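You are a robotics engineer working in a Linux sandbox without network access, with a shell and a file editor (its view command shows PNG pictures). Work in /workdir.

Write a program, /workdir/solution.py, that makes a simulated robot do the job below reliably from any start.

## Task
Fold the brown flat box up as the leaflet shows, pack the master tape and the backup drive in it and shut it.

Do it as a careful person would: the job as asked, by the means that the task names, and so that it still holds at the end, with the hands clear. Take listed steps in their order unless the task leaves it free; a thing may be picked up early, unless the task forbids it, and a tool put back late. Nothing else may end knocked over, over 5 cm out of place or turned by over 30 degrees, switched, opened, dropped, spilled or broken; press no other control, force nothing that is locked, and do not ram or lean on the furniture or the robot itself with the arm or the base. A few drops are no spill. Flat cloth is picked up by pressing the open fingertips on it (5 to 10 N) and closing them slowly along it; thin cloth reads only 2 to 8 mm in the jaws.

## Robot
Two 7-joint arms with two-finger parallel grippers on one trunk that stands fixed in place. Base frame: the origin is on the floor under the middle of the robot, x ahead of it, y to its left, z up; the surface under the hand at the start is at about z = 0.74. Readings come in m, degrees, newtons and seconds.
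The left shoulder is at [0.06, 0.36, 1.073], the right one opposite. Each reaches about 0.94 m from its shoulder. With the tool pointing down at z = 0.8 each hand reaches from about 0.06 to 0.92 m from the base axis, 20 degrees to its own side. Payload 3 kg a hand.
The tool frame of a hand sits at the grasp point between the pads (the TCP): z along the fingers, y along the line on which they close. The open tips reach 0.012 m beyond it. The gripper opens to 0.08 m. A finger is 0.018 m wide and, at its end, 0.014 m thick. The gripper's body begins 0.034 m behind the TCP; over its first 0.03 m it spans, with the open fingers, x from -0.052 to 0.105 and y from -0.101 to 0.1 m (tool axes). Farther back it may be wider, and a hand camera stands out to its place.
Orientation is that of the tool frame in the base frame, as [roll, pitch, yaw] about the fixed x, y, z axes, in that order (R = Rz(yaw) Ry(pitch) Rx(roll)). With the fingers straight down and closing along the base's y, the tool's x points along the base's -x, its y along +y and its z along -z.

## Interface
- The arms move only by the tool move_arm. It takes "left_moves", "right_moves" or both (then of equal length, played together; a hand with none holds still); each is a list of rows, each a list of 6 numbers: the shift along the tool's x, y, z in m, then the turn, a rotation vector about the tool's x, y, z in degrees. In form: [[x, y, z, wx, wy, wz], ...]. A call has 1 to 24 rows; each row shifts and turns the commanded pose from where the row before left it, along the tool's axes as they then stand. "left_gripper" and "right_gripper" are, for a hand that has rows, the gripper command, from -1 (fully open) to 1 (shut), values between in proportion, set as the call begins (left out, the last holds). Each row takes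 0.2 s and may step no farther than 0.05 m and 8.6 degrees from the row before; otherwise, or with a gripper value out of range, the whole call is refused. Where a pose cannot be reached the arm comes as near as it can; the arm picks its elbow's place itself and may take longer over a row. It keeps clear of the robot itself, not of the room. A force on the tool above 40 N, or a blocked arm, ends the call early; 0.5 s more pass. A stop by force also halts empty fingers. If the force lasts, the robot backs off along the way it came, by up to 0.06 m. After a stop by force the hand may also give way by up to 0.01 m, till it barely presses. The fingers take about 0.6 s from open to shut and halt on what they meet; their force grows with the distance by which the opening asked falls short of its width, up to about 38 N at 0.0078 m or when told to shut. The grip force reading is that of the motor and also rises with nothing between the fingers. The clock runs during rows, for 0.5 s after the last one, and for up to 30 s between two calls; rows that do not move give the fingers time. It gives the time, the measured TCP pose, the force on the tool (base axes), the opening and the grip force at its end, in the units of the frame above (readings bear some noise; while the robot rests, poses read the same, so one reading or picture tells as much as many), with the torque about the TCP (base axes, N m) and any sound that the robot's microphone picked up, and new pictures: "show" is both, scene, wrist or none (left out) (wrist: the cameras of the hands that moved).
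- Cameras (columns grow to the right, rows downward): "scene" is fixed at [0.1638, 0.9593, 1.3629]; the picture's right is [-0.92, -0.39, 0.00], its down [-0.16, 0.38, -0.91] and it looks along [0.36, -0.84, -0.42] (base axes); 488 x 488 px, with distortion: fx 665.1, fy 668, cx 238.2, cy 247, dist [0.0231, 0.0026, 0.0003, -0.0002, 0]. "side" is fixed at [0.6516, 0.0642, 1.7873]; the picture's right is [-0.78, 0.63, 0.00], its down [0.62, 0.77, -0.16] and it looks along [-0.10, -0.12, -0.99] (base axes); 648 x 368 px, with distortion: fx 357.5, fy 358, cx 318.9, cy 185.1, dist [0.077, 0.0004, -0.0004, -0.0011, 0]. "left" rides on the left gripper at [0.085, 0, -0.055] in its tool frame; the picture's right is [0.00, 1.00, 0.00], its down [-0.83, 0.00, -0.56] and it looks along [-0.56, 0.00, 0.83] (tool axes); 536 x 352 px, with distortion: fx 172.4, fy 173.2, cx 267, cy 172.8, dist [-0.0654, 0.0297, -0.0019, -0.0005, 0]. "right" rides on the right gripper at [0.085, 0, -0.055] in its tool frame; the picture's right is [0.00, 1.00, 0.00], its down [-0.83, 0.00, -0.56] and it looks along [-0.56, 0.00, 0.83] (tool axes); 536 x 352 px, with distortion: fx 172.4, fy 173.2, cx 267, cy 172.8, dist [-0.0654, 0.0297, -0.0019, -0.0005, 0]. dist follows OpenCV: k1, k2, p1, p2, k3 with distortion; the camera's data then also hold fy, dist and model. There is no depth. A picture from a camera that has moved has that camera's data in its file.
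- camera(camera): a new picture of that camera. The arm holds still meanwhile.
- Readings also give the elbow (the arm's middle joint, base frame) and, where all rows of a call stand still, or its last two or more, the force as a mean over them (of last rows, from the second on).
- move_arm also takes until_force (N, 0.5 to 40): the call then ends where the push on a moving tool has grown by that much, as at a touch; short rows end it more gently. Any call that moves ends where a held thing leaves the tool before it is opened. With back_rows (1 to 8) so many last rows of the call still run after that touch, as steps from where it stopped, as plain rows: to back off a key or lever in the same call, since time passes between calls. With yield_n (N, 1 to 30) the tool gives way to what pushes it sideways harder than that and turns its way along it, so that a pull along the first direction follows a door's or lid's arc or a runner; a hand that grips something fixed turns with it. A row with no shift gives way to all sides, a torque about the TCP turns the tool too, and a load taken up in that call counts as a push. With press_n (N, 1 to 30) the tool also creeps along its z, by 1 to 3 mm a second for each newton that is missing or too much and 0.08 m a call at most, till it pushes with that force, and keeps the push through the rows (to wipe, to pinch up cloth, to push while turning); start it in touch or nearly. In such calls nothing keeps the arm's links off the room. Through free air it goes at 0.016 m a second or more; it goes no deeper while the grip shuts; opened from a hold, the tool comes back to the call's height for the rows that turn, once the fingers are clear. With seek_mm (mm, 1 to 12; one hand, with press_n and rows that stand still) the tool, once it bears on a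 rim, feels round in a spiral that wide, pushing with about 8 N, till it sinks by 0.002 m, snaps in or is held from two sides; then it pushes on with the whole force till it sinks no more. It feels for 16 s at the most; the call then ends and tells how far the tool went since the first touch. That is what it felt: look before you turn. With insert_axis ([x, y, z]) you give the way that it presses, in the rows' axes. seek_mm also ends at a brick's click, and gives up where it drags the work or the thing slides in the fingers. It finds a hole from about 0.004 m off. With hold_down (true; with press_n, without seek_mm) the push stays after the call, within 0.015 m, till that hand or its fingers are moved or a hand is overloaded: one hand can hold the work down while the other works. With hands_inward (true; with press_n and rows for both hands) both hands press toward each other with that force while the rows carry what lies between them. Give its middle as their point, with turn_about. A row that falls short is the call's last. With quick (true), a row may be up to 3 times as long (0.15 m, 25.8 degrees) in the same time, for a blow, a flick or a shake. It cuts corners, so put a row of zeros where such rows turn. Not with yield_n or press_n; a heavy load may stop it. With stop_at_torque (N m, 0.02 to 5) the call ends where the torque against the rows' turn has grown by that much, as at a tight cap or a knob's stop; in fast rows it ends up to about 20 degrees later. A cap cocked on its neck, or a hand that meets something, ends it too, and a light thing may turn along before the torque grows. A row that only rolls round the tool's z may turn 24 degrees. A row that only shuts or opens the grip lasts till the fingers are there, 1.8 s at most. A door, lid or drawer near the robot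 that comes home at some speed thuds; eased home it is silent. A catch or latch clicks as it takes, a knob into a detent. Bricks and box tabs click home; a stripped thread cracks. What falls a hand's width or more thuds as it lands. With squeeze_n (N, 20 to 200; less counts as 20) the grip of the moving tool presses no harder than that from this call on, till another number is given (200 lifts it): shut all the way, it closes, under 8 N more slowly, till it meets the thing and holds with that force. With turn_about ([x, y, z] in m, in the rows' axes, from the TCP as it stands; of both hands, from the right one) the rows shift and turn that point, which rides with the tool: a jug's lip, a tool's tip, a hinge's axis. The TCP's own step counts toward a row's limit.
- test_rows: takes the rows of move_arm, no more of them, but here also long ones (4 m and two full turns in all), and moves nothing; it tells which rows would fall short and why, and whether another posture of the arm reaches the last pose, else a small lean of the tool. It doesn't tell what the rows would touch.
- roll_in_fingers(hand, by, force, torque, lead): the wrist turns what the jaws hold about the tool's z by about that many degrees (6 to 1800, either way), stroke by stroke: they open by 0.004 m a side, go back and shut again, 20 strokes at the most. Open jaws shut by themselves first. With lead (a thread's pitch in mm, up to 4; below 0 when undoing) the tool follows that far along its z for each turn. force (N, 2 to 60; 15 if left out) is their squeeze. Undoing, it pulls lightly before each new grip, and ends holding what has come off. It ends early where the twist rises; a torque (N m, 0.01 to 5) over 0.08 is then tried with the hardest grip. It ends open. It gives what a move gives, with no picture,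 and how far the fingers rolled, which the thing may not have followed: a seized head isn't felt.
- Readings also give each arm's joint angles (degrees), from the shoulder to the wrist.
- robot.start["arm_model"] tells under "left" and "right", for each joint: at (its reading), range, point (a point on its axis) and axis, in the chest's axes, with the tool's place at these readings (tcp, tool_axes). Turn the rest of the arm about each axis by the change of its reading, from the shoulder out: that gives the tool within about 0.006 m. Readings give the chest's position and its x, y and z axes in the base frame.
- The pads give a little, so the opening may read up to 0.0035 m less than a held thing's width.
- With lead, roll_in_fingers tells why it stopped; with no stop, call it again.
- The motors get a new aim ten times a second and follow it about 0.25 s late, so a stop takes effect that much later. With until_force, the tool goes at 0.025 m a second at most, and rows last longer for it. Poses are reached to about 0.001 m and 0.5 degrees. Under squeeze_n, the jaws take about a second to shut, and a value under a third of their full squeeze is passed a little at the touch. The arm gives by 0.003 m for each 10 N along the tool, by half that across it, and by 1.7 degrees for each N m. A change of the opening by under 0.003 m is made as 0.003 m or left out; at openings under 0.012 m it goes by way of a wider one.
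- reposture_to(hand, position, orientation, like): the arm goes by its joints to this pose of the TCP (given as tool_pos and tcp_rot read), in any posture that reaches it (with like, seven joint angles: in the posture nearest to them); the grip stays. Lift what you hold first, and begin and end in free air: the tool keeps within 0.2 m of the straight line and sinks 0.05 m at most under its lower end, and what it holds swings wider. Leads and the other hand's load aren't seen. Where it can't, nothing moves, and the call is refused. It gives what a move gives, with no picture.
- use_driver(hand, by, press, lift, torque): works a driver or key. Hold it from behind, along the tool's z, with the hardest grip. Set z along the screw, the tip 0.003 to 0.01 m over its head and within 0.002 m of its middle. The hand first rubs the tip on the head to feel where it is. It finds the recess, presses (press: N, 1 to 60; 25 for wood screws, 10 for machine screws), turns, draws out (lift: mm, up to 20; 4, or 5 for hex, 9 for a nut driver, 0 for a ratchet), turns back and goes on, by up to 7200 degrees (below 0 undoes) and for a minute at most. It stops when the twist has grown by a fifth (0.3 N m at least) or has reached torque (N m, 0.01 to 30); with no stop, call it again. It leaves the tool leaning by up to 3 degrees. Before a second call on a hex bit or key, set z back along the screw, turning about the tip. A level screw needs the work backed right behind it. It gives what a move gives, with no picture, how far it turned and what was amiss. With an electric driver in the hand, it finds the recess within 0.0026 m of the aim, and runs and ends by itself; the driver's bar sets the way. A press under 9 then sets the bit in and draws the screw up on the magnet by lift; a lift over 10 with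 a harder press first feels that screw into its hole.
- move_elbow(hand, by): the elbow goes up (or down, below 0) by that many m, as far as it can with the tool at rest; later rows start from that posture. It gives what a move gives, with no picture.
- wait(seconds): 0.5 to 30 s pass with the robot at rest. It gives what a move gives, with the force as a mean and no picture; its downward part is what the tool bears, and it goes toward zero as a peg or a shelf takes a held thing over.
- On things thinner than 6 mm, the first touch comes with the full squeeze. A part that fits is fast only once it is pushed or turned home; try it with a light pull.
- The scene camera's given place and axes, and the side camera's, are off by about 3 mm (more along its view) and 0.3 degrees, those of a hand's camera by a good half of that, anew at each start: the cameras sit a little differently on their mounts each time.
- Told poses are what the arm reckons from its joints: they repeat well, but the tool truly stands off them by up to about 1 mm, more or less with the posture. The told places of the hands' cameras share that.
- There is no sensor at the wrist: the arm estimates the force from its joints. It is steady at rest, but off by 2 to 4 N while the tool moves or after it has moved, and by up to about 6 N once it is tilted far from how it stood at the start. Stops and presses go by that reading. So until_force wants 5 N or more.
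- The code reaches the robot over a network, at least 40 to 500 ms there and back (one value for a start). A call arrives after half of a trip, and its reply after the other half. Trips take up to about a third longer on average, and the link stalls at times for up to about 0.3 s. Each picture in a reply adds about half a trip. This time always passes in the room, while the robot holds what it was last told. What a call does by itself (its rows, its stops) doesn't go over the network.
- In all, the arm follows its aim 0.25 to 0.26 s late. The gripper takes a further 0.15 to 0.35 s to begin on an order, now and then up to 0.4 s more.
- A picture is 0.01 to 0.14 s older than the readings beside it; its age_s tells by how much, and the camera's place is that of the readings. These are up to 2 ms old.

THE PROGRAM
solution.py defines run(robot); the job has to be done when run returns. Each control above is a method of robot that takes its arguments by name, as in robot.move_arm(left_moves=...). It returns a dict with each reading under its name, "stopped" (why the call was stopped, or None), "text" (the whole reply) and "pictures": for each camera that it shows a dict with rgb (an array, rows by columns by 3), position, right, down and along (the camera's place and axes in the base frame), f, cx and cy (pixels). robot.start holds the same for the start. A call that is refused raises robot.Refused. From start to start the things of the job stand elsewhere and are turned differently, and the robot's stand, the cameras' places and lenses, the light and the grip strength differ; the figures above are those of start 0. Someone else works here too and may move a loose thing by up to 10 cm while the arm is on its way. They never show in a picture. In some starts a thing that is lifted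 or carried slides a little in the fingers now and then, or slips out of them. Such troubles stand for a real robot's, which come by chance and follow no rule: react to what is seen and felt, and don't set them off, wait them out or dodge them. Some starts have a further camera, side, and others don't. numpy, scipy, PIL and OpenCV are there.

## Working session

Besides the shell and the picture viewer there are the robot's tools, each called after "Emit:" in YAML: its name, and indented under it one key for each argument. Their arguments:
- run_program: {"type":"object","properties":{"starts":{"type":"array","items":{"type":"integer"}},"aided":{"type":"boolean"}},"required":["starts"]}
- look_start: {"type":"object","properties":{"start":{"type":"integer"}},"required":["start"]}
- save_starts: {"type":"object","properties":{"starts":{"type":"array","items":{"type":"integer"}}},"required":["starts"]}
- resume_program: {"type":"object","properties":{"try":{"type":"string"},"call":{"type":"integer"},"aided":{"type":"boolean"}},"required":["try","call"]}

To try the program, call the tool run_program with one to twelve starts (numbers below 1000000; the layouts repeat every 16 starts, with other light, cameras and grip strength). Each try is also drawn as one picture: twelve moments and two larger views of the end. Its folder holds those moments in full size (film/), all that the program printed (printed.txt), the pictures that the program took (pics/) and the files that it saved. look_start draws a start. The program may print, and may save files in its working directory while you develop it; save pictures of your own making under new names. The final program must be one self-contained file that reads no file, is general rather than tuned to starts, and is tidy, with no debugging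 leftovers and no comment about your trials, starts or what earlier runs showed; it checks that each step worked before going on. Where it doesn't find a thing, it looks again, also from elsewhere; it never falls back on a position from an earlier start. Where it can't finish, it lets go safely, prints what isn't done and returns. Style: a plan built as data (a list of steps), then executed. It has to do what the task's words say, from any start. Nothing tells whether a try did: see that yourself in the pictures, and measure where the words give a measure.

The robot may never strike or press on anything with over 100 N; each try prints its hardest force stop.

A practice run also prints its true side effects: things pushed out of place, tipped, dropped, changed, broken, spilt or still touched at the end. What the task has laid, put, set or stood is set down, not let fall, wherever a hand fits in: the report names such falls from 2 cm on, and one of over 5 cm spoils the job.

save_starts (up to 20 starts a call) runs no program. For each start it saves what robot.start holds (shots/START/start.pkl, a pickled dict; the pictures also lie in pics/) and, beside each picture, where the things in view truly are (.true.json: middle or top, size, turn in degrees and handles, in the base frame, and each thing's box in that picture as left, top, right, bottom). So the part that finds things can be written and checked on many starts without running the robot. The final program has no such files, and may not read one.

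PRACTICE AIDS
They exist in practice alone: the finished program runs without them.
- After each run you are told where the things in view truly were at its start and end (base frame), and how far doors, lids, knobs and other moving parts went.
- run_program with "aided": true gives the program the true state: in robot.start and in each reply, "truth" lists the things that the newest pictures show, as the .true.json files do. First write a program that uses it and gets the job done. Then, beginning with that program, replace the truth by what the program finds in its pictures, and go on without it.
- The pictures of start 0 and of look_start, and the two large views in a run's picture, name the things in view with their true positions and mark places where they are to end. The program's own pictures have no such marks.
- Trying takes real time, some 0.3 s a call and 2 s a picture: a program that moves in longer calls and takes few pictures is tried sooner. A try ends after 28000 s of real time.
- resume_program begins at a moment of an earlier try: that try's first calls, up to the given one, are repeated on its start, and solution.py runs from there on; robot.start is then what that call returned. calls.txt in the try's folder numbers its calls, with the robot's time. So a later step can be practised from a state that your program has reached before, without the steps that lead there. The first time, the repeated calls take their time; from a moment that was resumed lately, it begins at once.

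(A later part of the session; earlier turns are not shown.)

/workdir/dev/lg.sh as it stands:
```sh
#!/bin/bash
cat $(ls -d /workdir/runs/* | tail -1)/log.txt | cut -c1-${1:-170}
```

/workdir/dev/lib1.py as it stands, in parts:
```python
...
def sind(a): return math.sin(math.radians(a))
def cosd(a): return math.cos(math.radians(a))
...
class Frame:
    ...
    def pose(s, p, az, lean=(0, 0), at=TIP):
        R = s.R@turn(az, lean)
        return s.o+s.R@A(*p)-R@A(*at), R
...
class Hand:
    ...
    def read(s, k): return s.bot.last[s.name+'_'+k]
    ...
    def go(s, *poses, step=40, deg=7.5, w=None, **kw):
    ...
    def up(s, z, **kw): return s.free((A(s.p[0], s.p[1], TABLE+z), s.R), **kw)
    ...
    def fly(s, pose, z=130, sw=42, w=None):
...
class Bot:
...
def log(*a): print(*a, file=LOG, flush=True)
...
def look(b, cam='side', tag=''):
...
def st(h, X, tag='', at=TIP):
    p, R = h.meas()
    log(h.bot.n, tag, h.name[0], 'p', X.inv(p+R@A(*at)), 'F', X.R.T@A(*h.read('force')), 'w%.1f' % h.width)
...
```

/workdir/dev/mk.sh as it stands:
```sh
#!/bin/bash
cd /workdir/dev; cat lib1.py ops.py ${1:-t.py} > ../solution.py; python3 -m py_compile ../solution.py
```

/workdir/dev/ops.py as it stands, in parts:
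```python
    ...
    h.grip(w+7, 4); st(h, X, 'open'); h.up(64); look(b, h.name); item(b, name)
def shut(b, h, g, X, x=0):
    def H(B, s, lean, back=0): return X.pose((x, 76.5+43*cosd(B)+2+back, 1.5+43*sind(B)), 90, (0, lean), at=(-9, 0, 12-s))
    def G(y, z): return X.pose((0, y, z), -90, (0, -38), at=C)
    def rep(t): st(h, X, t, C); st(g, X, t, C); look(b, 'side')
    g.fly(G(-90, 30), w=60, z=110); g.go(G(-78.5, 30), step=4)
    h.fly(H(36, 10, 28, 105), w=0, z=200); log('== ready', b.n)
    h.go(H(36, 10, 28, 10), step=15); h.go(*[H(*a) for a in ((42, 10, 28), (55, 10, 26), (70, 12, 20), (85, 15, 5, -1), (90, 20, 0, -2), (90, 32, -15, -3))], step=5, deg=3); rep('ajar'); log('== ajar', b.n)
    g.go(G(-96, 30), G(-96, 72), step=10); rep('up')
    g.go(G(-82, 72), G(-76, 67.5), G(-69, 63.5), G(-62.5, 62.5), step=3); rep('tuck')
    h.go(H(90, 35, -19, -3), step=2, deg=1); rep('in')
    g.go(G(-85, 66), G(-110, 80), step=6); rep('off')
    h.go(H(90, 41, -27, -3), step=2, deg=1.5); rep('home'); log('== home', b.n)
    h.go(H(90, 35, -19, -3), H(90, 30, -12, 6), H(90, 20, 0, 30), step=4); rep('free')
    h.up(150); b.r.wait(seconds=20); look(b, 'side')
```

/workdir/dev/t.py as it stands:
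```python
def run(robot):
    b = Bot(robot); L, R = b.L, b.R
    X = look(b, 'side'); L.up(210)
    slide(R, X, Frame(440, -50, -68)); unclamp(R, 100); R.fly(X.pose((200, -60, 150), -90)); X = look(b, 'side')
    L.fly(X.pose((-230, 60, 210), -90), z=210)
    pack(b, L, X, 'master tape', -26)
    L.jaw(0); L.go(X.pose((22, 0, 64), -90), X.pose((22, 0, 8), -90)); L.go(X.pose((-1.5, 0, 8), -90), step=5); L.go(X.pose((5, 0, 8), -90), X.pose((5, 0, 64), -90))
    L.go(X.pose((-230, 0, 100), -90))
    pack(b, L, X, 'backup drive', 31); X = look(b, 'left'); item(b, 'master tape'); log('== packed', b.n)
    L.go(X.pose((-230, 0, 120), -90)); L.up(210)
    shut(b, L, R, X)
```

View /workdir/tmp/a.png

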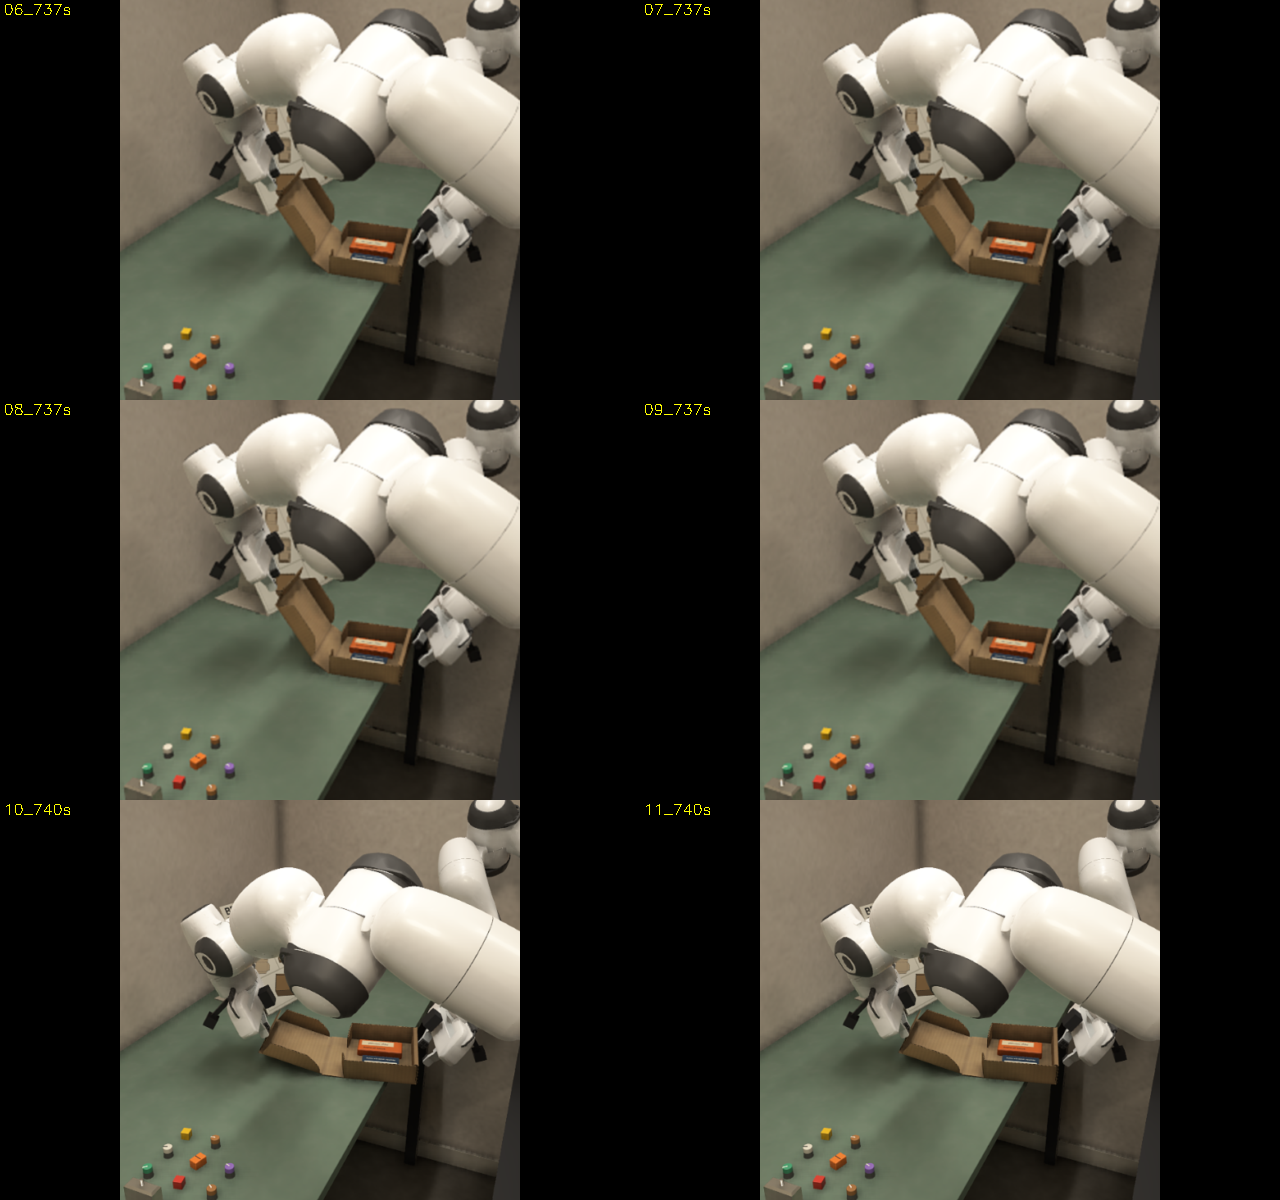

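```bash
cd /workdir/dev; python3 - <<'E'
s=open('ops.py').read()
i=s.index('def shut(')
s=s[:i]+'''def shut(b, h, g, X, x=0):
    def H(B, s, lean, back=0): return X.pose((x, 76.5+43*cosd(B)+2+back, 1.5+43*sind(B)), 90, (0, lean), at=(-9, 0, 12-s))
    def G(y, z): return X.pose((0, y, z), -90, (0, -38), at=C)
    def rep(t): st(h, X, t, C); st(g, X, t, C); look(b, 'side')
    g.go(G(-90, 30)); g.go(G(-78.5, 30), step=4); rep('stop')
    h.fly(H(36, 10, 28, 122), w=0, z=200); log('== ready', b.n); rep('ready')
    h.go(H(36, 10, 28, 10), step=15); h.go(*[H(*a) for a in ((42, 10, 28), (55, 10, 26), (70, 12, 20), (85, 15, 5, -1), (90, 20, 0, -2), (90, 32, -15, -3))], step=5, deg=3); rep('ajar'); log('== ajar', b.n)
    g.go(G(-96, 30), G(-96, 72), step=10); rep('up')
    g.go(G(-82, 72), G(-76, 67.5), G(-69, 63.5), G(-62.5, 62.5), step=3); rep('tuck')
    h.go(H(90, 35, -19, -3), step=2, deg=1); rep('in')
    g.go(G(-85, 66), G(-110, 80), step=6); rep('off')
    h.go(H(90, 41, -27, -3), step=2, deg=1.5); rep('home'); log('== home', b.n)
    h.go(H(90, 35, -19, -3), H(90, 30, -12, 6), H(90, 20, 0, 30), step=4); rep('free')
    h.up(150); b.r.wait(seconds=20); look(b, 'side')
'''
open('ops.py','w').write(s)
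open('t.py','w').write('''def run(robot):
    b = Bot(robot); L, R = b.L, b.R
    X = look(b, 'side'); st(R, X, 'R', C)
    shut(b, L, R, X)
''')
E
./mk.sh
```

```text
(no output)
```

Emit:
resume_program:
  try: "059"
  call: 525
  aided: true

```text
refused: try: one of 048_start0, 049_start0, 050_start0, 051_start0, 052_start0, 053_start0, 054_start0, 055_start0, 056_start0, 057_start0, 058_start0, 059_start0
```

```bash
/workdir/dev/lg.sh 200
```

```text
LOOK 1  box 410 -29 y-90 t0 RS=90 LW=91 IW=92 WT=87 FW=89 LID=20 LBE=84 RBE=85 LF=58 LS=89 BW=36 RW=96
  FLY right 7 2.2s 42 0.0 [ 0.3 -0.7 -0.4] [-98.  45. 110. 166. -58.  51.  64.] [ 108.  -572.9 1315.9] None
LOOK 8  box 440 -51 y-68 t0 LW=91 LF=58 LID=20 LBE=84 WT=87 RW=96 FW=89 IW=92 LS=89 RS=90 BW=35 RBE=85
  FLY left 9 4.6s 42 0.0 [-0.1 -0.2  0.2] [-86.  43. 111. 152. -49.  59.  85.] [ 149.   550.  1323.8] None
LOOK 10  box 440 -51 y-68 t0 WT=87 FW=89 IW=92 RS=90 LW=91 LS=89 LBE=84 LF=58 RBE=85 LID=20 RW=96 BW=35
  item master tape [0.588, 0.163, 0.748] -59.0 0
13 grip l p [-0.7  0.1  3.7] F [-0.3  0.2  2.1] w55.3
15 lifted l p [-0.3 -0.2 57.8] F [-0.9 -0.  -0.1] w55.3
19 set l p [-26.   -0.    7.1] F [0.5 0.2 4.1] w55.3
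20 open l p [-26.3   0.    5.8] F [0.1 0.4 1.8] w63.3
LOOK 22  box 440 -51 y-68 t0 LS=89 WT=87 IW=92 FW=89 LBE=84 BW=35 RS=90 RBE=85 LW=91 LID=20 RW=96 LF=58
  item master tape [0.431, -0.027, 0.751] 22.0 0
LOOK 28  box 440 -51 y-68 t0 LS=89 WT=87 LBE=84 LW=91 FW=89 IW=92 RS=90 BW=35 RBE=85 LID=20 LF=58 RW=96
  item backup drive [0.759, 0.183, 0.749] 74.0 0
31 grip l p [0.5 0.3 3.3] F [-0.6 -0.2  1.3] w49.7
33 lifted l p [ 0.4  0.6 57.6] F [ 0.6 -0.2 -1.3] w49.7
37 set l p [31.1  0.3  6.5] F [-0.5 -1.2  2.2] w49.7
38 open l p [31.   0.3  6.5] F [-0.4 -1.2  2.6] w56.7
LOOK 40  box 441 -52 y-68 t0 RS=90 WT=87 IW=92 RBE=85 FW=89 BW=35 LS=89 LBE=84 RW=96 LID=20 LW=91 LF=58
  item backup drive [0.454, -0.08, 0.752] -158.0 0
LOOK 41  box 441 -52 y-68 t0 RS=90 WT=87 IW=92 RBE=85 FW=89 BW=35 LS=89 LBE=84 RW=96 LID=20 LW=91 LF=58
  item master tape [0.424, -0.012, 0.751] 22.0 0
== packed 41
  FLY right 44 2.6s 51 0.1 [ 0.3  0.2 -0.4] [ -56.   50.   84.  164. -130.   55.  111.] [ 269.  -520.1 1266.1] None
  FLY left 48 5.9s 41 0.0 [ 0.2 -0.1 -0.2] [ -10.   56.   53.   72.  -19.   85. -120.] [ 356.8  343.9 1207. ] None
  STOP left 50 stopped in row 5 (left hand): the force on the tool passed its limit at 41 N (the readings are from after the stop); the commanded pose is now the mea
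```

Emit:
resume_program:
  try: "059_start0"
  call: 525
  aided: true

```text
start 0: the program ran to its end; ended at 785 s after 26 calls; force stops 0; side effects: none; picture: runs/060_start0/film.png
truly, at the start (base frame, m): brown flat box middle [0.578, -0.058, 0.741], turned -84.0 degrees; master tape middle [0.588, 0.163, 0.748], turned -59.0 degrees; brown flat box inside top [0.58, -0.058, 0.743], turned -84.0 degrees; backup drive middle [0.759, 0.183, 0.749], turned 74.0 degrees; brown strip knob middle [0.618, 0.326, 0.749], turned -80.0 degrees; orange fader cap middle [0.618, 0.378, 0.748], turned -105.0 degrees; yellow key cap middle [0.678, 0.326, 0.747], turned -78.0 degrees; purple strip knob middle [0.558, 0.378, 0.749], turned -110.0 degrees; white strip knob middle [0.678, 0.378, 0.749], turned -65.0 degrees; red key cap middle [0.618, 0.43, 0.747], turned -78.0 degrees; brown strip knob middle [0.558, 0.43, 0.749], turned -125.0 degrees; green strip knob middle [0.678, 0.43, 0.749], turned -45.0 degrees; brown flat box right side middle [0.59, -0.166, 0.741], turned to 0.0 degrees (shut 90.0, open 0.0); brown flat box right back ear middle [0.687, -0.154, 0.741], turned to 0.0 degrees (shut 90.0, open 0.0); brown flat box right front ear middle [0.49, -0.177, 0.741], turned to -0.0 degrees (shut 90.0, open 0.0); brown flat box back wall middle [0.676, -0.047, 0.741], turned to -0.0 degrees (shut 90.0, open 0.0)
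truly, at the end (base frame, m): brown flat box middle [0.437, -0.053, 0.741], turned -68.0 degrees; master tape middle [0.42, -0.013, 0.751], turned 22.0 degrees; brown flat box inside top [0.438, -0.052, 0.743], turned -68.0 degrees; backup drive middle [0.45, -0.081, 0.752], turned -158.0 degrees; brown flat box wall top middle [0.368, -0.08, 0.785], turned to 86.5 degrees (shut 90.0, open 0.0); brown flat box front wall middle [0.365, -0.082, 0.763], turned to 89.3 degrees (shut 90.0, open 0.0); brown flat box inner wall middle [0.372, -0.079, 0.764], turned to 92.6 degrees (shut 90.0, open 0.0); brown flat box lid flap middle [0.375, -0.078, 0.761], turned to 87.4 degrees (shut 90.0, open 0.0); brown flat box lid middle [0.441, -0.051, 0.781], turned to 92.7 degrees (shut 90.0, open 0.0); brown flat box back wall middle [0.508, -0.024, 0.763], turned to 90.0 degrees (shut 90.0, open 0.0); brown flat box right back ear middle [0.528, -0.083, 0.763], turned to 89.5 degrees (shut 90.0, open 0.0); brown flat box left back ear middle [0.481, 0.032, 0.763], turned to 89.5 degrees (shut 90.0, open 0.0); brown flat box right lid wing middle [0.47, -0.126, 0.765], turned to 95.7 degrees (shut 90.0, open 0.0); brown flat box right side middle [0.469, -0.133, 0.763], turned to 89.9 degrees (shut 90.0, open 0.0); brown flat box left lid wing middle [0.409, 0.024, 0.765], turned to 90.8 degrees (shut 90.0, open 0.0); brown flat box left side middle [0.404, 0.028, 0.763], turned to 89.4 degrees (shut 90.0, open 0.0)
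truly, parts that move: brown flat box right side turns from 90 (shut) to 0 (open) degrees: 0 at the start, 0 to 90 on the way, 89.9 at the end; brown flat box right back ear turns from 90 (shut) to 0 (open) degrees: 0 at the start, 0 to 90 on the way, 89.5 at the end; brown flat box right front ear turns from 90 (shut) to 0 (open) degrees: -0 at the start, -0 to -0 on the way, -0 at the end; brown flat box back wall turns from 90 (shut) to 0 (open) degrees: -0 at the start, -0 to 90.6 on the way, 90 at the end; brown flat box left lid wing turns from 90 (shut) to 0 (open) degrees: 90.8 at the start, 90.8 to 90.8 on the way, 90.8 at the end; brown flat box inner wall turns from 90 (shut) to 0 (open) degrees: 92.1 at the start, 92.1 to 92.6 on the way, 92.6 at the end; brown flat box wall top turns from 90 (shut) to 0 (open) degrees: 86.9 at the start, 86.5 to 86.9 on the way, 86.5 at the end; brown flat box front wall turns from 90 (shut) to 0 (open) degrees: 89.3 at the start, 89.3 to 89.3 on the way, 89.3 at the end
```

```bash
/workdir/dev/lg.sh 200
```

```text
LOOK 1  box 441 -52 y-68 t0 FW=89 WT=87 IW=92 LS=89 RS=90 RBE=85 LBE=84 BW=35 LW=91 LID=20 RW=96 LF=58
1 R r p [ -1.  -78.3  30.5] F [ 1.2 -1.5 -1.8] w59.5
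3 stop l p [-230.7    9.1  197.7] F [-0.4 -0.2  0.3] w56.7
3 stop r p [  0.6 -78.4  29.4] F [-0.4 -2.  -2.3] w59.5
LOOK 4  box 441 -52 y-68 t0 FW=89 WT=87 IW=92 RS=90 LS=89 RBE=85 LBE=84 BW=35 LW=91 LID=20 RW=96 LF=58
  FLY left 5 6.1s 41 0.0 [ 0.2 -0.3  0.5] [  -8.   58.   51.   67.  -19.   88. -122.] [ 361.1  335.  1196. ] None
== ready 7
7 ready l p [  0.3 230.3  18. ] F [-0.8  0.7  2.1] w0.0
7 ready r p [  0.8 -78.5  29.5] F [-0.7 -1.8 -1.8] w59.5
LOOK 8  box 442 -52 y-68 t0 FW=89 WT=87 IW=92 LID=20 RS=90 LS=89 LF=58 RW=96 BW=35 LW=91 LBE=84 RBE=85
10 ajar l p [ 0.6 85.3 16.8] F [0.8 2.5 9.7] w0.0
10 ajar r p [  0.8 -78.9  29.6] F [-1.  -4.1 -1.8] w59.8
LOOK 11  box 441 -52 y-68 t0 BW=91 FW=89 WT=87 IW=92 LF=58 RBE=90 LBE=90 LID=71 RW=96 LW=91 RS=90 LS=89
== ajar 11
12 up l p [-0.  84.7 15.8] F [0.4 1.5 6.6] w0.0
12 up r p [  0.5 -95.9  71. ] F [-0.1 -2.  -2.1] w59.5
LOOK 13  box 440 -52 y-68 t0 BW=91 LF=58 WT=87 FW=89 RBE=90 IW=92 LBE=90 LID=72 RW=96 LW=91 RS=90 LS=89
14 tuck l p [ 0.2 84.9 15.5] F [-0.3  2.3  5.8] w0.0
14 tuck r p [  0.4 -63.4  62.1] F [-1.6 -5.7 -1. ] w59.5
LOOK 15  box 440 -52 y-68 t0 LF=107 BW=90 WT=87 IW=92 FW=89 RBE=90 LBE=90 LID=73 RW=96 LW=91 RS=90 LS=89
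16 in l p [ 0.6 87.9 15.9] F [-2.   2.8 10.4] w0.0
16 in r p [  0.2 -63.6  61.9] F [-1.1 -6.5 -3.2] w59.5
LOOK 17  box 440 -52 y-68 t0 LF=105 BW=88 WT=87 FW=89 IW=92 RBE=89 LBE=89 LID=77 RW=96 LW=91 RS=90 LS=89
18 off l p [ 0.6 87.5 15.1] F [1.  1.5 6.3] w0.0
18 off r p [   1.2 -110.3   79.5] F [ 0.4 -0.7 -0.7] w59.5
LOOK 19  box 439 -52 y-68 t0 BW=90 WT=87 LF=95 RBE=90 LBE=90 FW=89 IW=92 LID=78 RW=96 LW=91 RS=90 LS=89
20 home l p [ 0.9 94.  11.2] F [ 0.5 -0.3  8. ] w0.0
20 home r p [   1.  -110.4   79.6] F [ 0.4  0.1 -0.7] w59.5
LOOK 21  box 439 -52 y-68 t0 BW=90 WT=86 RBE=90 LBE=90 FW=89 IW=93 LF=88 LID=92 RW=96 LW=91 RS=90 LS=89
== home 21
22 free l p [  0.2 108.4  25.1] F [-0.7 -1.8  0.4] w0.0
22 free r p [   1.  -110.3   79.6] F [ 0.2  0.3 -0.1] w59.5
LOOK 23  box 437 -53 y-68 t0 BW=90 WT=86 FW=89 IW=93 RBE=90 LBE=90 LF=87 LID=93 RW=96 LW=91 RS=90 LS=89
LOOK 25  box 437 -53 y-68 t0 WT=86 FW=89 IW=93 LF=87 LID=93 BW=90 RBE=90 LBE=90 RW=96 RS=90 LW=91 LS=89
```

View /workdir/runs/060_start0/film.png

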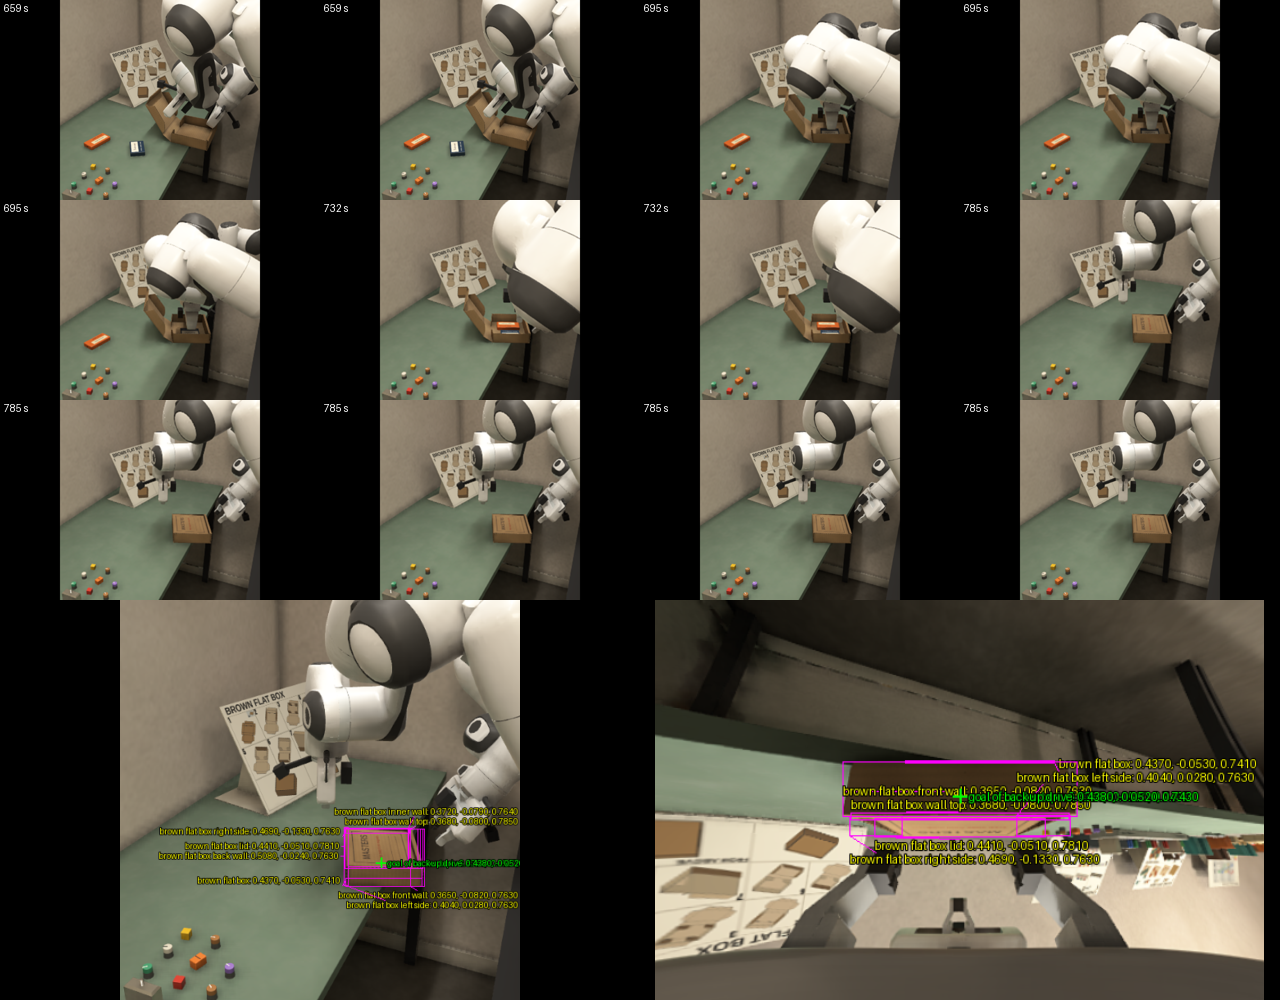

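```bash
cd /workdir/runs/060*; ls pics | tail -3; grep -i -E "click|heard" -r . --include=*.txt | head; cat printed.txt | head; ls /workdir/runs
```

```text
616_side.png
620_side.json
620_side.png
002_start10
003_start0
004_start0
005_start0
006_start0
007_start0
008_start0
009_start0
010_start0
011_start0
012_start0
013_start0
014_start0
015_start0
016_start7
017_start0
018_start0
019_start0
020_start0
021_start0
022_start0
023_start0
024_start0
025_start0
026_start0
027_start0
028_start0
029_start0
030_start0
031_start0
032_start0
033_start0
034_start0
035_start0
036_start0
037_start0
038_start0
039_start0
040_start0
041_start0
042_start0
043_start0
044_start0
045_start0
046_start0
047_start0
048_start0
049_start0
050_start0
051_start0
052_start0
053_start0
054_start0
055_start0
056_start0
057_start0
058_start0
059_start0
060_start0
```

```bash
cd /workdir/runs; for r in 018 033 036 037 038 039 040 041 042 046 057; do echo "=== $r"; awk '/^def run\(/{f=1} f' ${r}_start0/solution.py | cut -c1-260; done
```

```text
=== 018
def run(robot):
    b = Bot(robot); L, R = b.L, b.R
    G = Frame(505, -45, -90)
    drag(b, G)
    X = look(b); log('== dragged', b.n)
    pry(b, R, X, (129.5, 0), 0, -90); park(R); X = look(b); log('== pry R', b.n)
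    pry(b, L, X, (-129.5, 0), 180, -90); park(L); X = look(b); log('== pry L', b.n)
=== 033
def run(robot):
    b = Bot(robot); L, R = b.L, b.R
    park(L)
    X = look(b); R.over(X.pose((90, 0, 120), -90))
    X = pry_until(b, R, 'RS', (129.5, 0), 0, -90); R.over(X.pose((200, 0, 120), 0))
    L.over(X.pose((-90, 0, 120), -90))
    X = pry_until(b, L, 'LS', (-129.5, 0), 180, -90); log('== pried', b.n)
    L.over(X.pose((-160, -35, 90), -90), z=90)
    hold(R, X, 58, 22); overfold(b, L, X, (-86.5, -35), 180, -90); X = look(b, 'left'); R.over(X.pose((160, -35, 100), -90), z=100); L.over(X.pose((-120, 22, 100), 180), z=100); log('== LS', b.n)
    hold(L, X, 58, 22); overfold(b, R, X, (86.5, -35), 0, -90); X = look(b, 'right'); R.over(X.pose((160, 22, 100), 0), z=100); log('== RS', b.n)
    L.up(100); L.over(X.pose((-150, -100, 110), -90), z=100)
    hold(R, X, 58, 22)
    ear(b, L, X, -1, -1); X = look(b, 'left'); log('== LFE', b.n)
    L.over(X.pose((-150, 100, 90), -90), z=90)
    hold(R, X, 58, -22, z=20)
    ear(b, L, X, -1, 1); X = look(b, 'left')
    L.over(X.pose((-150, 100, 110), 180)); R.over(X.pose((150, -100, 110), -90)); log('== L ears', b.n)
    hold(L, X, 58, 160)
    ear(b, R, X, 1, -1); X = look(b, 'right'); log('== RFE', b.n)
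    ear(b, R, X, 1, 1); X = look(b, 'right'); log('== RBE', b.n)
    R.over(X.pose((100, -130, 110), 0)); L.over(X.pose((-150, 100, 130), 180)); R.over(X.pose((0, -130, 110), 0), z=110); log('== ears', b.n)
    X = look(b, 'right')
    pry(b, R, X, (0, -166.5), -90, 0, last=((0, 8, 3), (0, 6, 3))); X = look(b, 'right'); log('== pry', b.n)
    R.over(X.pose((45, -180, 110), 0, (0, -22)))
    hold(L, X, 58, 90); X = look(b, 'left'); log('== held', b.n)
    chain(b, R, X)
=== 036
def run(robot):
    global WAIT
    b = Bot(robot); L, R = b.L, b.R
    X = look(b, 'left')
    L.over(X.pose((-160, -35, 90), -90), z=90); WAIT = 1
    hold(R, X, 58, 22); overfold(b, L, R, X, (-86.5, -25), 180, -90, away=X.pose((170, 22, 100), 0)); X = look(b, 'left'); R.over(X.pose((160, -35, 100), -90), z=100); L.over(X.pose((-120, 22, 100), 180), z=100); log('== LS', b.n)
    WAIT = 30
    hold(L, X, 58, 22); overfold(b, R, L, X, (86.5, -25), 0, -90, away=X.pose((-170, 22, 100), 180)); X = look(b, 'right'); R.over(X.pose((160, 22, 100), 0), z=100); log('== RS', b.n)
    b.last = b.r.wait(seconds=30); b.n += 1; look(b)
=== 037
def run(robot):
    b = Bot(robot); L, R = b.L, b.R
    X = look(b, 'right')
    L.up(100); L.over(X.pose((-150, -100, 110), -90), z=100)
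    hold(R, X, 58, 22)
    ear(b, L, X, -1, -1); X = look(b, 'left'); log('== LFE', b.n)
    L.over(X.pose((-150, 100, 90), -90), z=90)
    hold(R, X, 58, -22, z=20)
    ear(b, L, X, -1, 1); X = look(b, 'left')
    L.over(X.pose((-150, 100, 110), 180)); R.over(X.pose((150, -100, 110), -90)); log('== L ears', b.n)
    hold(L, X, 58, 160)
    ear(b, R, X, 1, -1); X = look(b, 'right'); log('== RFE', b.n)
    ear(b, R, X, 1, 1); X = look(b, 'right'); log('== RBE', b.n)
    R.over(X.pose((100, -130, 110), 0)); L.over(X.pose((-150, 100, 130), 180)); R.over(X.pose((0, -130, 110), 0), z=110); log('== ears', b.n)
    X = pry_until(b, R, 'IW', (0, -166.5), -90, 0); log('== pry', b.n)
    R.over(X.pose((45, -180, 110), 0, (0, -22)))
    hold(L, X, 58, 90); X = look(b, 'left'); log('== held', b.n)
    chain(b, R, X)
=== 038
def run(robot):
    b = Bot(robot); L, R = b.L, b.R
    X = look(b, 'right')
    L.up(100); L.over(X.pose((-150, -100, 110), -90), z=100)
    R.over(X.pose((60, 100, 110), 90), z=110)
    for s in (-1, 1):
        if s > 0: L.over(X.pose((150, -100, 90), -90), z=90)
        clamp(R, X, s, 42); X = look(b, 'right')
        ear(b, L, X, s, -1); unclamp(R); R.over(X.pose((s*120, 100, 90), 90), z=90); X = look(b, 'left'); log('== FE', b.n)
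        clamp(L, X, s, -42); X = look(b, 'left')
        ear(b, R, X, s, 1); unclamp(L); L.over(X.pose((s*120, -100, 90), -90), z=90); X = look(b, 'left'); log('== BE', b.n)
    L.over(X.pose((-150, -100, 130), -90)); L.over(X.pose((-170, 0, 130), 180)); R.over(X.pose((100, 0, 110), 0)); R.over(X.pose((0, -130, 110), 0), z=110); log('== ears', b.n)
    X = pry_until(b, R, 'IW', (0, -166.5), -90, 0); log('== pry', b.n)
    R.over(X.pose((45, -180, 110), 0, (0, -22)))
    hold(L, X, 58, 90); X = look(b, 'left'); log('== held', b.n)
    chain(b, R, X)
=== 039
def run(robot):
    b = Bot(robot); L, R = b.L, b.R
    X = look(b, 'right')
    aside(R, X); aside(L, X); R.over(X.pose((130, -100, 110), -90)); s = 1
    L.over(X.pose((-60, 100, 110), 90), z=110)
    clamp(L, X, s, 42); X = look(b, 'right')
    ear(b, R, X, s, -1); unclamp(L); L.over(X.pose((s*120, 100, 90), 90), z=90); X = look(b, 'left'); log('== FE', b.n)
    clamp(R, X, s, -42); X = look(b, 'left')
    ear(b, L, X, s, 1); unclamp(R); L.over(X.pose((-100, 100, 110), 90), z=90); X = look(b, 'left'); log('== BE', b.n)
    R.over(X.pose((0, -130, 110), 0), z=110); log('== ears', b.n)
    X = pry_until(b, R, 'IW', (0, -166.5), -90, 0); log('== pry', b.n)
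    R.over(X.pose((45, -180, 110), 0, (0, -22)))
    clamp(L, X, -1, 42); X = look(b, 'left'); log('== held', b.n)
    chain(b, R, X)
=== 040
def run(robot):
    b = Bot(robot); L, R = b.L, b.R
    X = look(b, 'right')
    lock(b, R, X)
=== 041
def run(robot):
    b = Bot(robot); L, R = b.L, b.R
    X = look(b, 'right')
    unclamp(L, 100); look(b, 'right')
    L.over(X.pose((-150, 0, 110), 180, (-15, 0)), z=110, w=0)
    L.over(X.pose((-50, -73, 60), 180, (-15, 0)), z=110, w=0); look(b, 'right')
    L.go(X.pose((-50, -73, 44), 180, (-15, 0)), step=3, until_force=6); st(L, X, 'touch'); log(b.last['text'])
    for n in (15, 25):
        L.press(n); st(L, X, 'press'); st(R, X); look(b, 'right')
    R.grip(0, 4, squeeze_n=20); st(L, X, 'pinch'); st(R, X); look(b, 'right')
    L.press(28); st(L, X, 'press'); st(R, X); look(b, 'right')
    R.grip(14, 4); st(L, X, 'loose'); st(R, X); look(b, 'right')
    L.press(28); st(L, X, 'press'); st(R, X); look(b, 'right')
    L.up(100); look(b, 'right'); R.jaw(30); look(b, 'right'); R.up(100); look(b, 'right')
=== 042
def run(robot):
    b = Bot(robot); L, R = b.L, b.R
    X = look(b, 'right')
    R.grip(0, 5, squeeze_n=20); st(L, X, 'pinch'); st(R, X); look(b, 'right')
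    L.press(30); st(L, X, 'press'); st(R, X); look(b, 'right')
    R.grip(13, 4); st(L, X, 'loose'); st(R, X); look(b, 'right')
    bear(L, 35); st(L, X, 'press'); st(R, X); look(b, 'right')
    R.grip(0, 5, squeeze_n=20); st(L, X, 'pinch'); st(R, X); look(b, 'right')
    bear(L, 35); st(L, X, 'press'); st(R, X); look(b, 'right')
    R.grip(13, 4); st(L, X, 'loose'); st(R, X); look(b, 'right')
    L.up(100); look(b, 'right'); R.jaw(30); look(b, 'right'); R.up(100); look(b, 'right')
=== 046
def run(robot):
    b = Bot(robot); L, R = b.L, b.R
    X = look(b, 'left')
    overfold(b, L, X, (-48, 262.5), 90, 180, L=34, end=168, lean=6); X = look(b, 'left'); R.over(X.pose((45, -60, 110), 0)); X = look(b, 'left'); log('== LF', b.n)
    R.over(X.pose((45, -73, 20), 0), w=40); R.grip(0, 3, squeeze_n=200); R.jaw(9); st(R, X, 'clamp')
    lift(b, L, X)
=== 057
def run(robot):
    b = Bot(robot); L, R = b.L, b.R
    X = look(b, 'left')
    L.over(X.pose((-40, 290, 110), 90), z=110)
    crease(b, L, X, (-40, 262.5), 90, L=34, end=118); R.up(110); X = look(b, 'left'); log('== LF', b.n)
    L.over(X.pose((-130, 190, 110), 180), z=110)
    holdat(R, X, (55, 190), 0); crease(b, L, X, (-82.3, 190), 180, L=33.7, press=14); R.over(X.pose((120, 185, 70), 0), z=70); X = look(b, 'left'); log('== LW', b.n)
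    holdat(L, X, (-55, 190), 180, z=70); crease(b, R, X, (82.3, 185), 0, L=33.7, press=14); L.up(70); X = look(b, 'right'); log('== RW', b.n)
    L.over(X.pose((-80, 190, 110), 90), z=110)
    clamp(R, X, 1, -38, lean=30, low=25)
    raise_lid(b, L, X); log('== lifted', b.n)
```

```bash
cd /workdir; python3 - <<'E'
import pickle,numpy as np
np.set_printoptions(precision=0,suppress=True,linewidth=200)
for i in range(16):
    s=pickle.load(open(f'shots/{i}/start.pkl','rb'))
    print(i,*[np.array(s[k])*m for k,m in (('left_tool_pos',1000),('left_tcp_rot',1),('left_joint angles',1),('right_tool_pos',1000),('right_tcp_rot',1),('right_joint angles',1))],np.array(s['chest position'])*1000,[k[:2] for k in s['pictures']])
print(s.keys())
E
ls runs/039_start0/pics | head; cat tmp/lay.py | head -30
```

```text
0 [ 600.  301. 1030.] [ 180.    0. -180.] [  3.   2.   3. 123.  -0.  56.   6.] [ 612. -195. 1070.] [-180.    0. -180.] [ 12.   5.   5. 113.  -0.  62.  17.] [  -0.    0. 1073.] ['sc', 'ri', 'le', 'si']
1 [ 596.  349. 1051.] [180.   0. 180.] [  1.  -1.  -0. 123.   0.  58.   1.] [ 575. -245.  990.] [-180.    0. -180.] [  8.   2.   5. 128.  -0.  49.  13.] [  -0.   -0. 1073.] ['sc', 'ri', 'le', 'si']
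2 [563. 232. 991.] [ 180.    0. -180.] [ 10.   1.   4. 130.  -0.  49.  14.] [ 655. -228. 1009.] [-180.    0. -180.] [  8.  14.   5. 110.  -1.  56.  13.] [   0.    0. 1073.] ['sc', 'ri', 'le', 'si']
3 [478.  83. 979.] [ 180.    0. -180.] [ 24.  -1.   9. 134.   0.  46.  33.] [ 508. -339. 1022.] [ 180.    0. -180.] [  2. -14.   1. 141.   0.  52.   2.] [  -0.   -0. 1073.] ['sc', 'ri', 'le', 'si']
4 [ 544.  260. 1058.] [-180.    0. -180.] [  6.  -8.   5. 130.   1.  58.  11.] [ 530. -209. 1063.] [ 180.    0. -180.] [ 12.  -9.   6. 130.   1.  59.  17.] [  -0.   -0. 1073.] ['sc', 'ri', 'le', 'si']
5 [ 497.  228. 1018.] [-180.    0. -180.] [  9. -12.   8. 140.   2.  52.  15.] [ 523. -167. 1053.] [-180.    0.  180.] [ 17.  -7.   6. 129.   1.  57.  22.] [   0.    0. 1073.] ['sc', 'ri', 'le', 'si']
6 [ 541.  316. 1039.] [ 180.    0. -180.] [  1.  -9.   4. 134.   1.  55.   5.] [ 666. -107. 1055.] [180.   0. 180.] [19. 20.  5. 94. -2. 66. 24.] [  -0.   -0. 1073.] ['sc', 'ri', 'le', 'si']
7 [ 491.  272. 1051.] [180.   0. 180.] [  5. -18.   7. 141.   2.  56.  10.] [ 627. -171.  985.] [-180.    0. -180.] [ 13.  14.   6. 114.  -2.  52.  20.] [  -0.   -0. 1073.] ['sc', 'ri', 'le', 'si']
8 [ 535.   97. 1048.] [180.   0. 180.] [ 22.   1.   7. 121.  -0.  58.  29.] [ 447. -354. 1068.] [180.   0. 180.] [  1. -28.   0. 148.   0.  61.   1.] [   0.    0. 1073.] ['sc', 'ri', 'le', 'si']
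9 [ 555.  209. 1049.] [180.   0. 180.] [ 12.  -4.   5. 126.   0.  57.  17.] [ 532. -274. 1037.] [-180.    0. -180.] [  5.  -9.   5. 134.   1.  55.  10.] [   0.   -0. 1073.] ['sc', 'ri', 'le', 'si']
10 [ 469.  346. 1081.] [180.   0. 180.] [  2. -25.   0. 142.   0.  62.   2.] [ 630. -213. 1076.] [ 180.    0. -180.] [ 10.   7.   5. 109.  -1.  64.  15.] [  -0.    0. 1073.] ['sc', 'ri', 'le', 'si']
11 [502. 250. 980.] [-180.    0. -180.] [  9.  -8.   5. 143.   1.  46.  13.] [ 534. -209. 1001.] [-180.    0. -180.] [ 13.  -4.   5. 134.   0.  50.  17.] [   0.   -0. 1073.] ['sc', 'ri', 'le', 'si']
12 [ 596.  274. 1006.] [ 180.    0. -180.] [  5.   3.   4. 125.  -0.  52.   9.] [ 556. -159.  975.] [ 180.    0. -180.] [ 16.   5.   6. 128.  -1.  47.  22.] [   0.   -0. 1073.] ['sc', 'ri', 'le', 'si']
13 [ 525.  101. 1062.] [180.   0. 180.] [ 22.  -2.   7. 122.   0.  60.  29.] [ 534. -354. 1010.] [-180.    0. -180.] [  0.  -8.   0. 138.   0.  50.   1.] [   0.   -0. 1073.] ['sc', 'ri', 'le', 'si']
14 [ 651.  110. 1024.] [180.   0. 180.] [ 19.  18.   4. 101.  -2.  61.  24.] [ 405. -379.  992.] [-180.    0. -180.] [ -8. -30.   5. 161.   3.  49.  -6.] [   0.   -0. 1073.] ['sc', 'ri', 'le', 'si']
15 [552. 263. 995.] [ 180.    0. -180.] [  4.  -2.   7. 133.   0.  49.  11.] [ 620. -122. 1039.] [180.   0. 180.] [ 18.  12.   5. 108.  -1.  60.  24.] [  -0.    0. 1073.] ['sc', 'ri', 'le', 'si']
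dict_keys(['stopped', 'text', 'time_s', 'left_tool_pos', 'left_tcp_rot', 'left_force', 'left_torque', 'left_grip_width', 'left_grip_force', 'left_joint angles', 'left_elbow', 'right_tool_pos', 'right_tcp_rot', 'right_force', 'right_torque', 'right_grip_width', 'right_grip_force', 'right_joint angles', 'right_elbow', 'chest position', 'chest axes', 'pictures', 'arm_model'])
166_left.json
166_left.png
167_right.json
167_right.png
182_right.json
182_right.png
187_right.json
187_right.png
193_left.json
193_left.png
import json,glob,numpy as np,cv2,pickle
EDGE=[410,260,305,260,255,305,355,355,360,260,255,305,255,260,360,310]
LC=[(780,-175),(740,-330),(630,-315),(570,-420),(550,-340),(670,-240),(700,-225),(680,-220),(700,-345),(680,-480),(560,-210),(600,-230),(630,-395),(630,-380),(700,-380),(670,-225)]
def things(st):
    o={}
    for f in sorted(glob.glob(f'/workdir/shots/{st}/pics/*.true.json')):
        for t in json.load(open(f))['things']:
            c=t.get('centre')
            if c and 'size' in t and (t['name']=='brown flat box' or not t['name'].startswith('brown flat box')): o[(t['name'],round(c[0],2),round(c[1],2))]=t
    return list(o.values())
half=[(0,-169),(64,-169),(82,-166),(86,-119),(89,-128),(127,-128),(129.5,-73),(129.5,73),(127,122),(86,120),(100,135),(116,161),(116,245),(82,257),(66,296.5),(0,296.5)]
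OUT=np.array(half+[(-x,y) for x,y in half[::-1]])
def R2(a): a=np.radians(a); return np.array([[np.cos(a),-np.sin(a)],[np.sin(a),np.cos(a)]])
if __name__=='__main__':
    ims=[]; s=3.2
    for st in range(16):
        im=np.full((270,400,3),255,np.uint8)
        px=lambda P:np.c_[(600-P[:,1])/s,(1020-P[:,0])/s].round().astype(np.int32)
        cv2.polylines(im,[px(np.array([[EDGE[st],600],[EDGE[st],-680],[EDGE[st]+590,-680],[EDGE[st]+590,600]]))],True,(0,150,0))
        c=np.array(LC[st]); cv2.polylines(im,[px(np.array([c,c+420*np.array([-.22,-.975])]))],False,(0,0,0),2)
        for t in things(st):
            c=np.array(t['centre'][:2])*1000; R=R2(t.get('yaw',0)); a,b=np.array(t['size'][:2])*500
            if t['name']=='brown flat box': cv2.polylines(im,[px(c+OUT@R.T)],True,(0,90,160))
            col={'master tape':(200,0,0),'backup drive':(0,120,255),'brown flat box':(0,90,160)}.get(t['name'],(120,120,120))
            cv2.polylines(im,[px(c+np.array([[a,b],[a,-b],[-a,-b],[-a,b]])@R.T)],True,col,1+(t['name'][0] in 'mb' and len(t['name'])<13))
            if st<2 or t['size'][2]>.025: print(st,t['name'],t['centre'],t['size']) if t['size'][2]>.025 else None
        for x in range(200,1001,100):
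            for y in range(-600,601,100): cv2.circle(im,tuple(px(np.array([[x,y]]))[0]),2 if (x,y)==(500,0) else 0,(255,0,255),-1)
        cv2.putText(im,str(st),(5,20),0,0.7,(0,0,255),2); ims.append(im)
    cv2.imwrite('tmp/a.png',np.vstack([np.hstack(ims[i:i+4]) for i in range(0,16,4)]))
```

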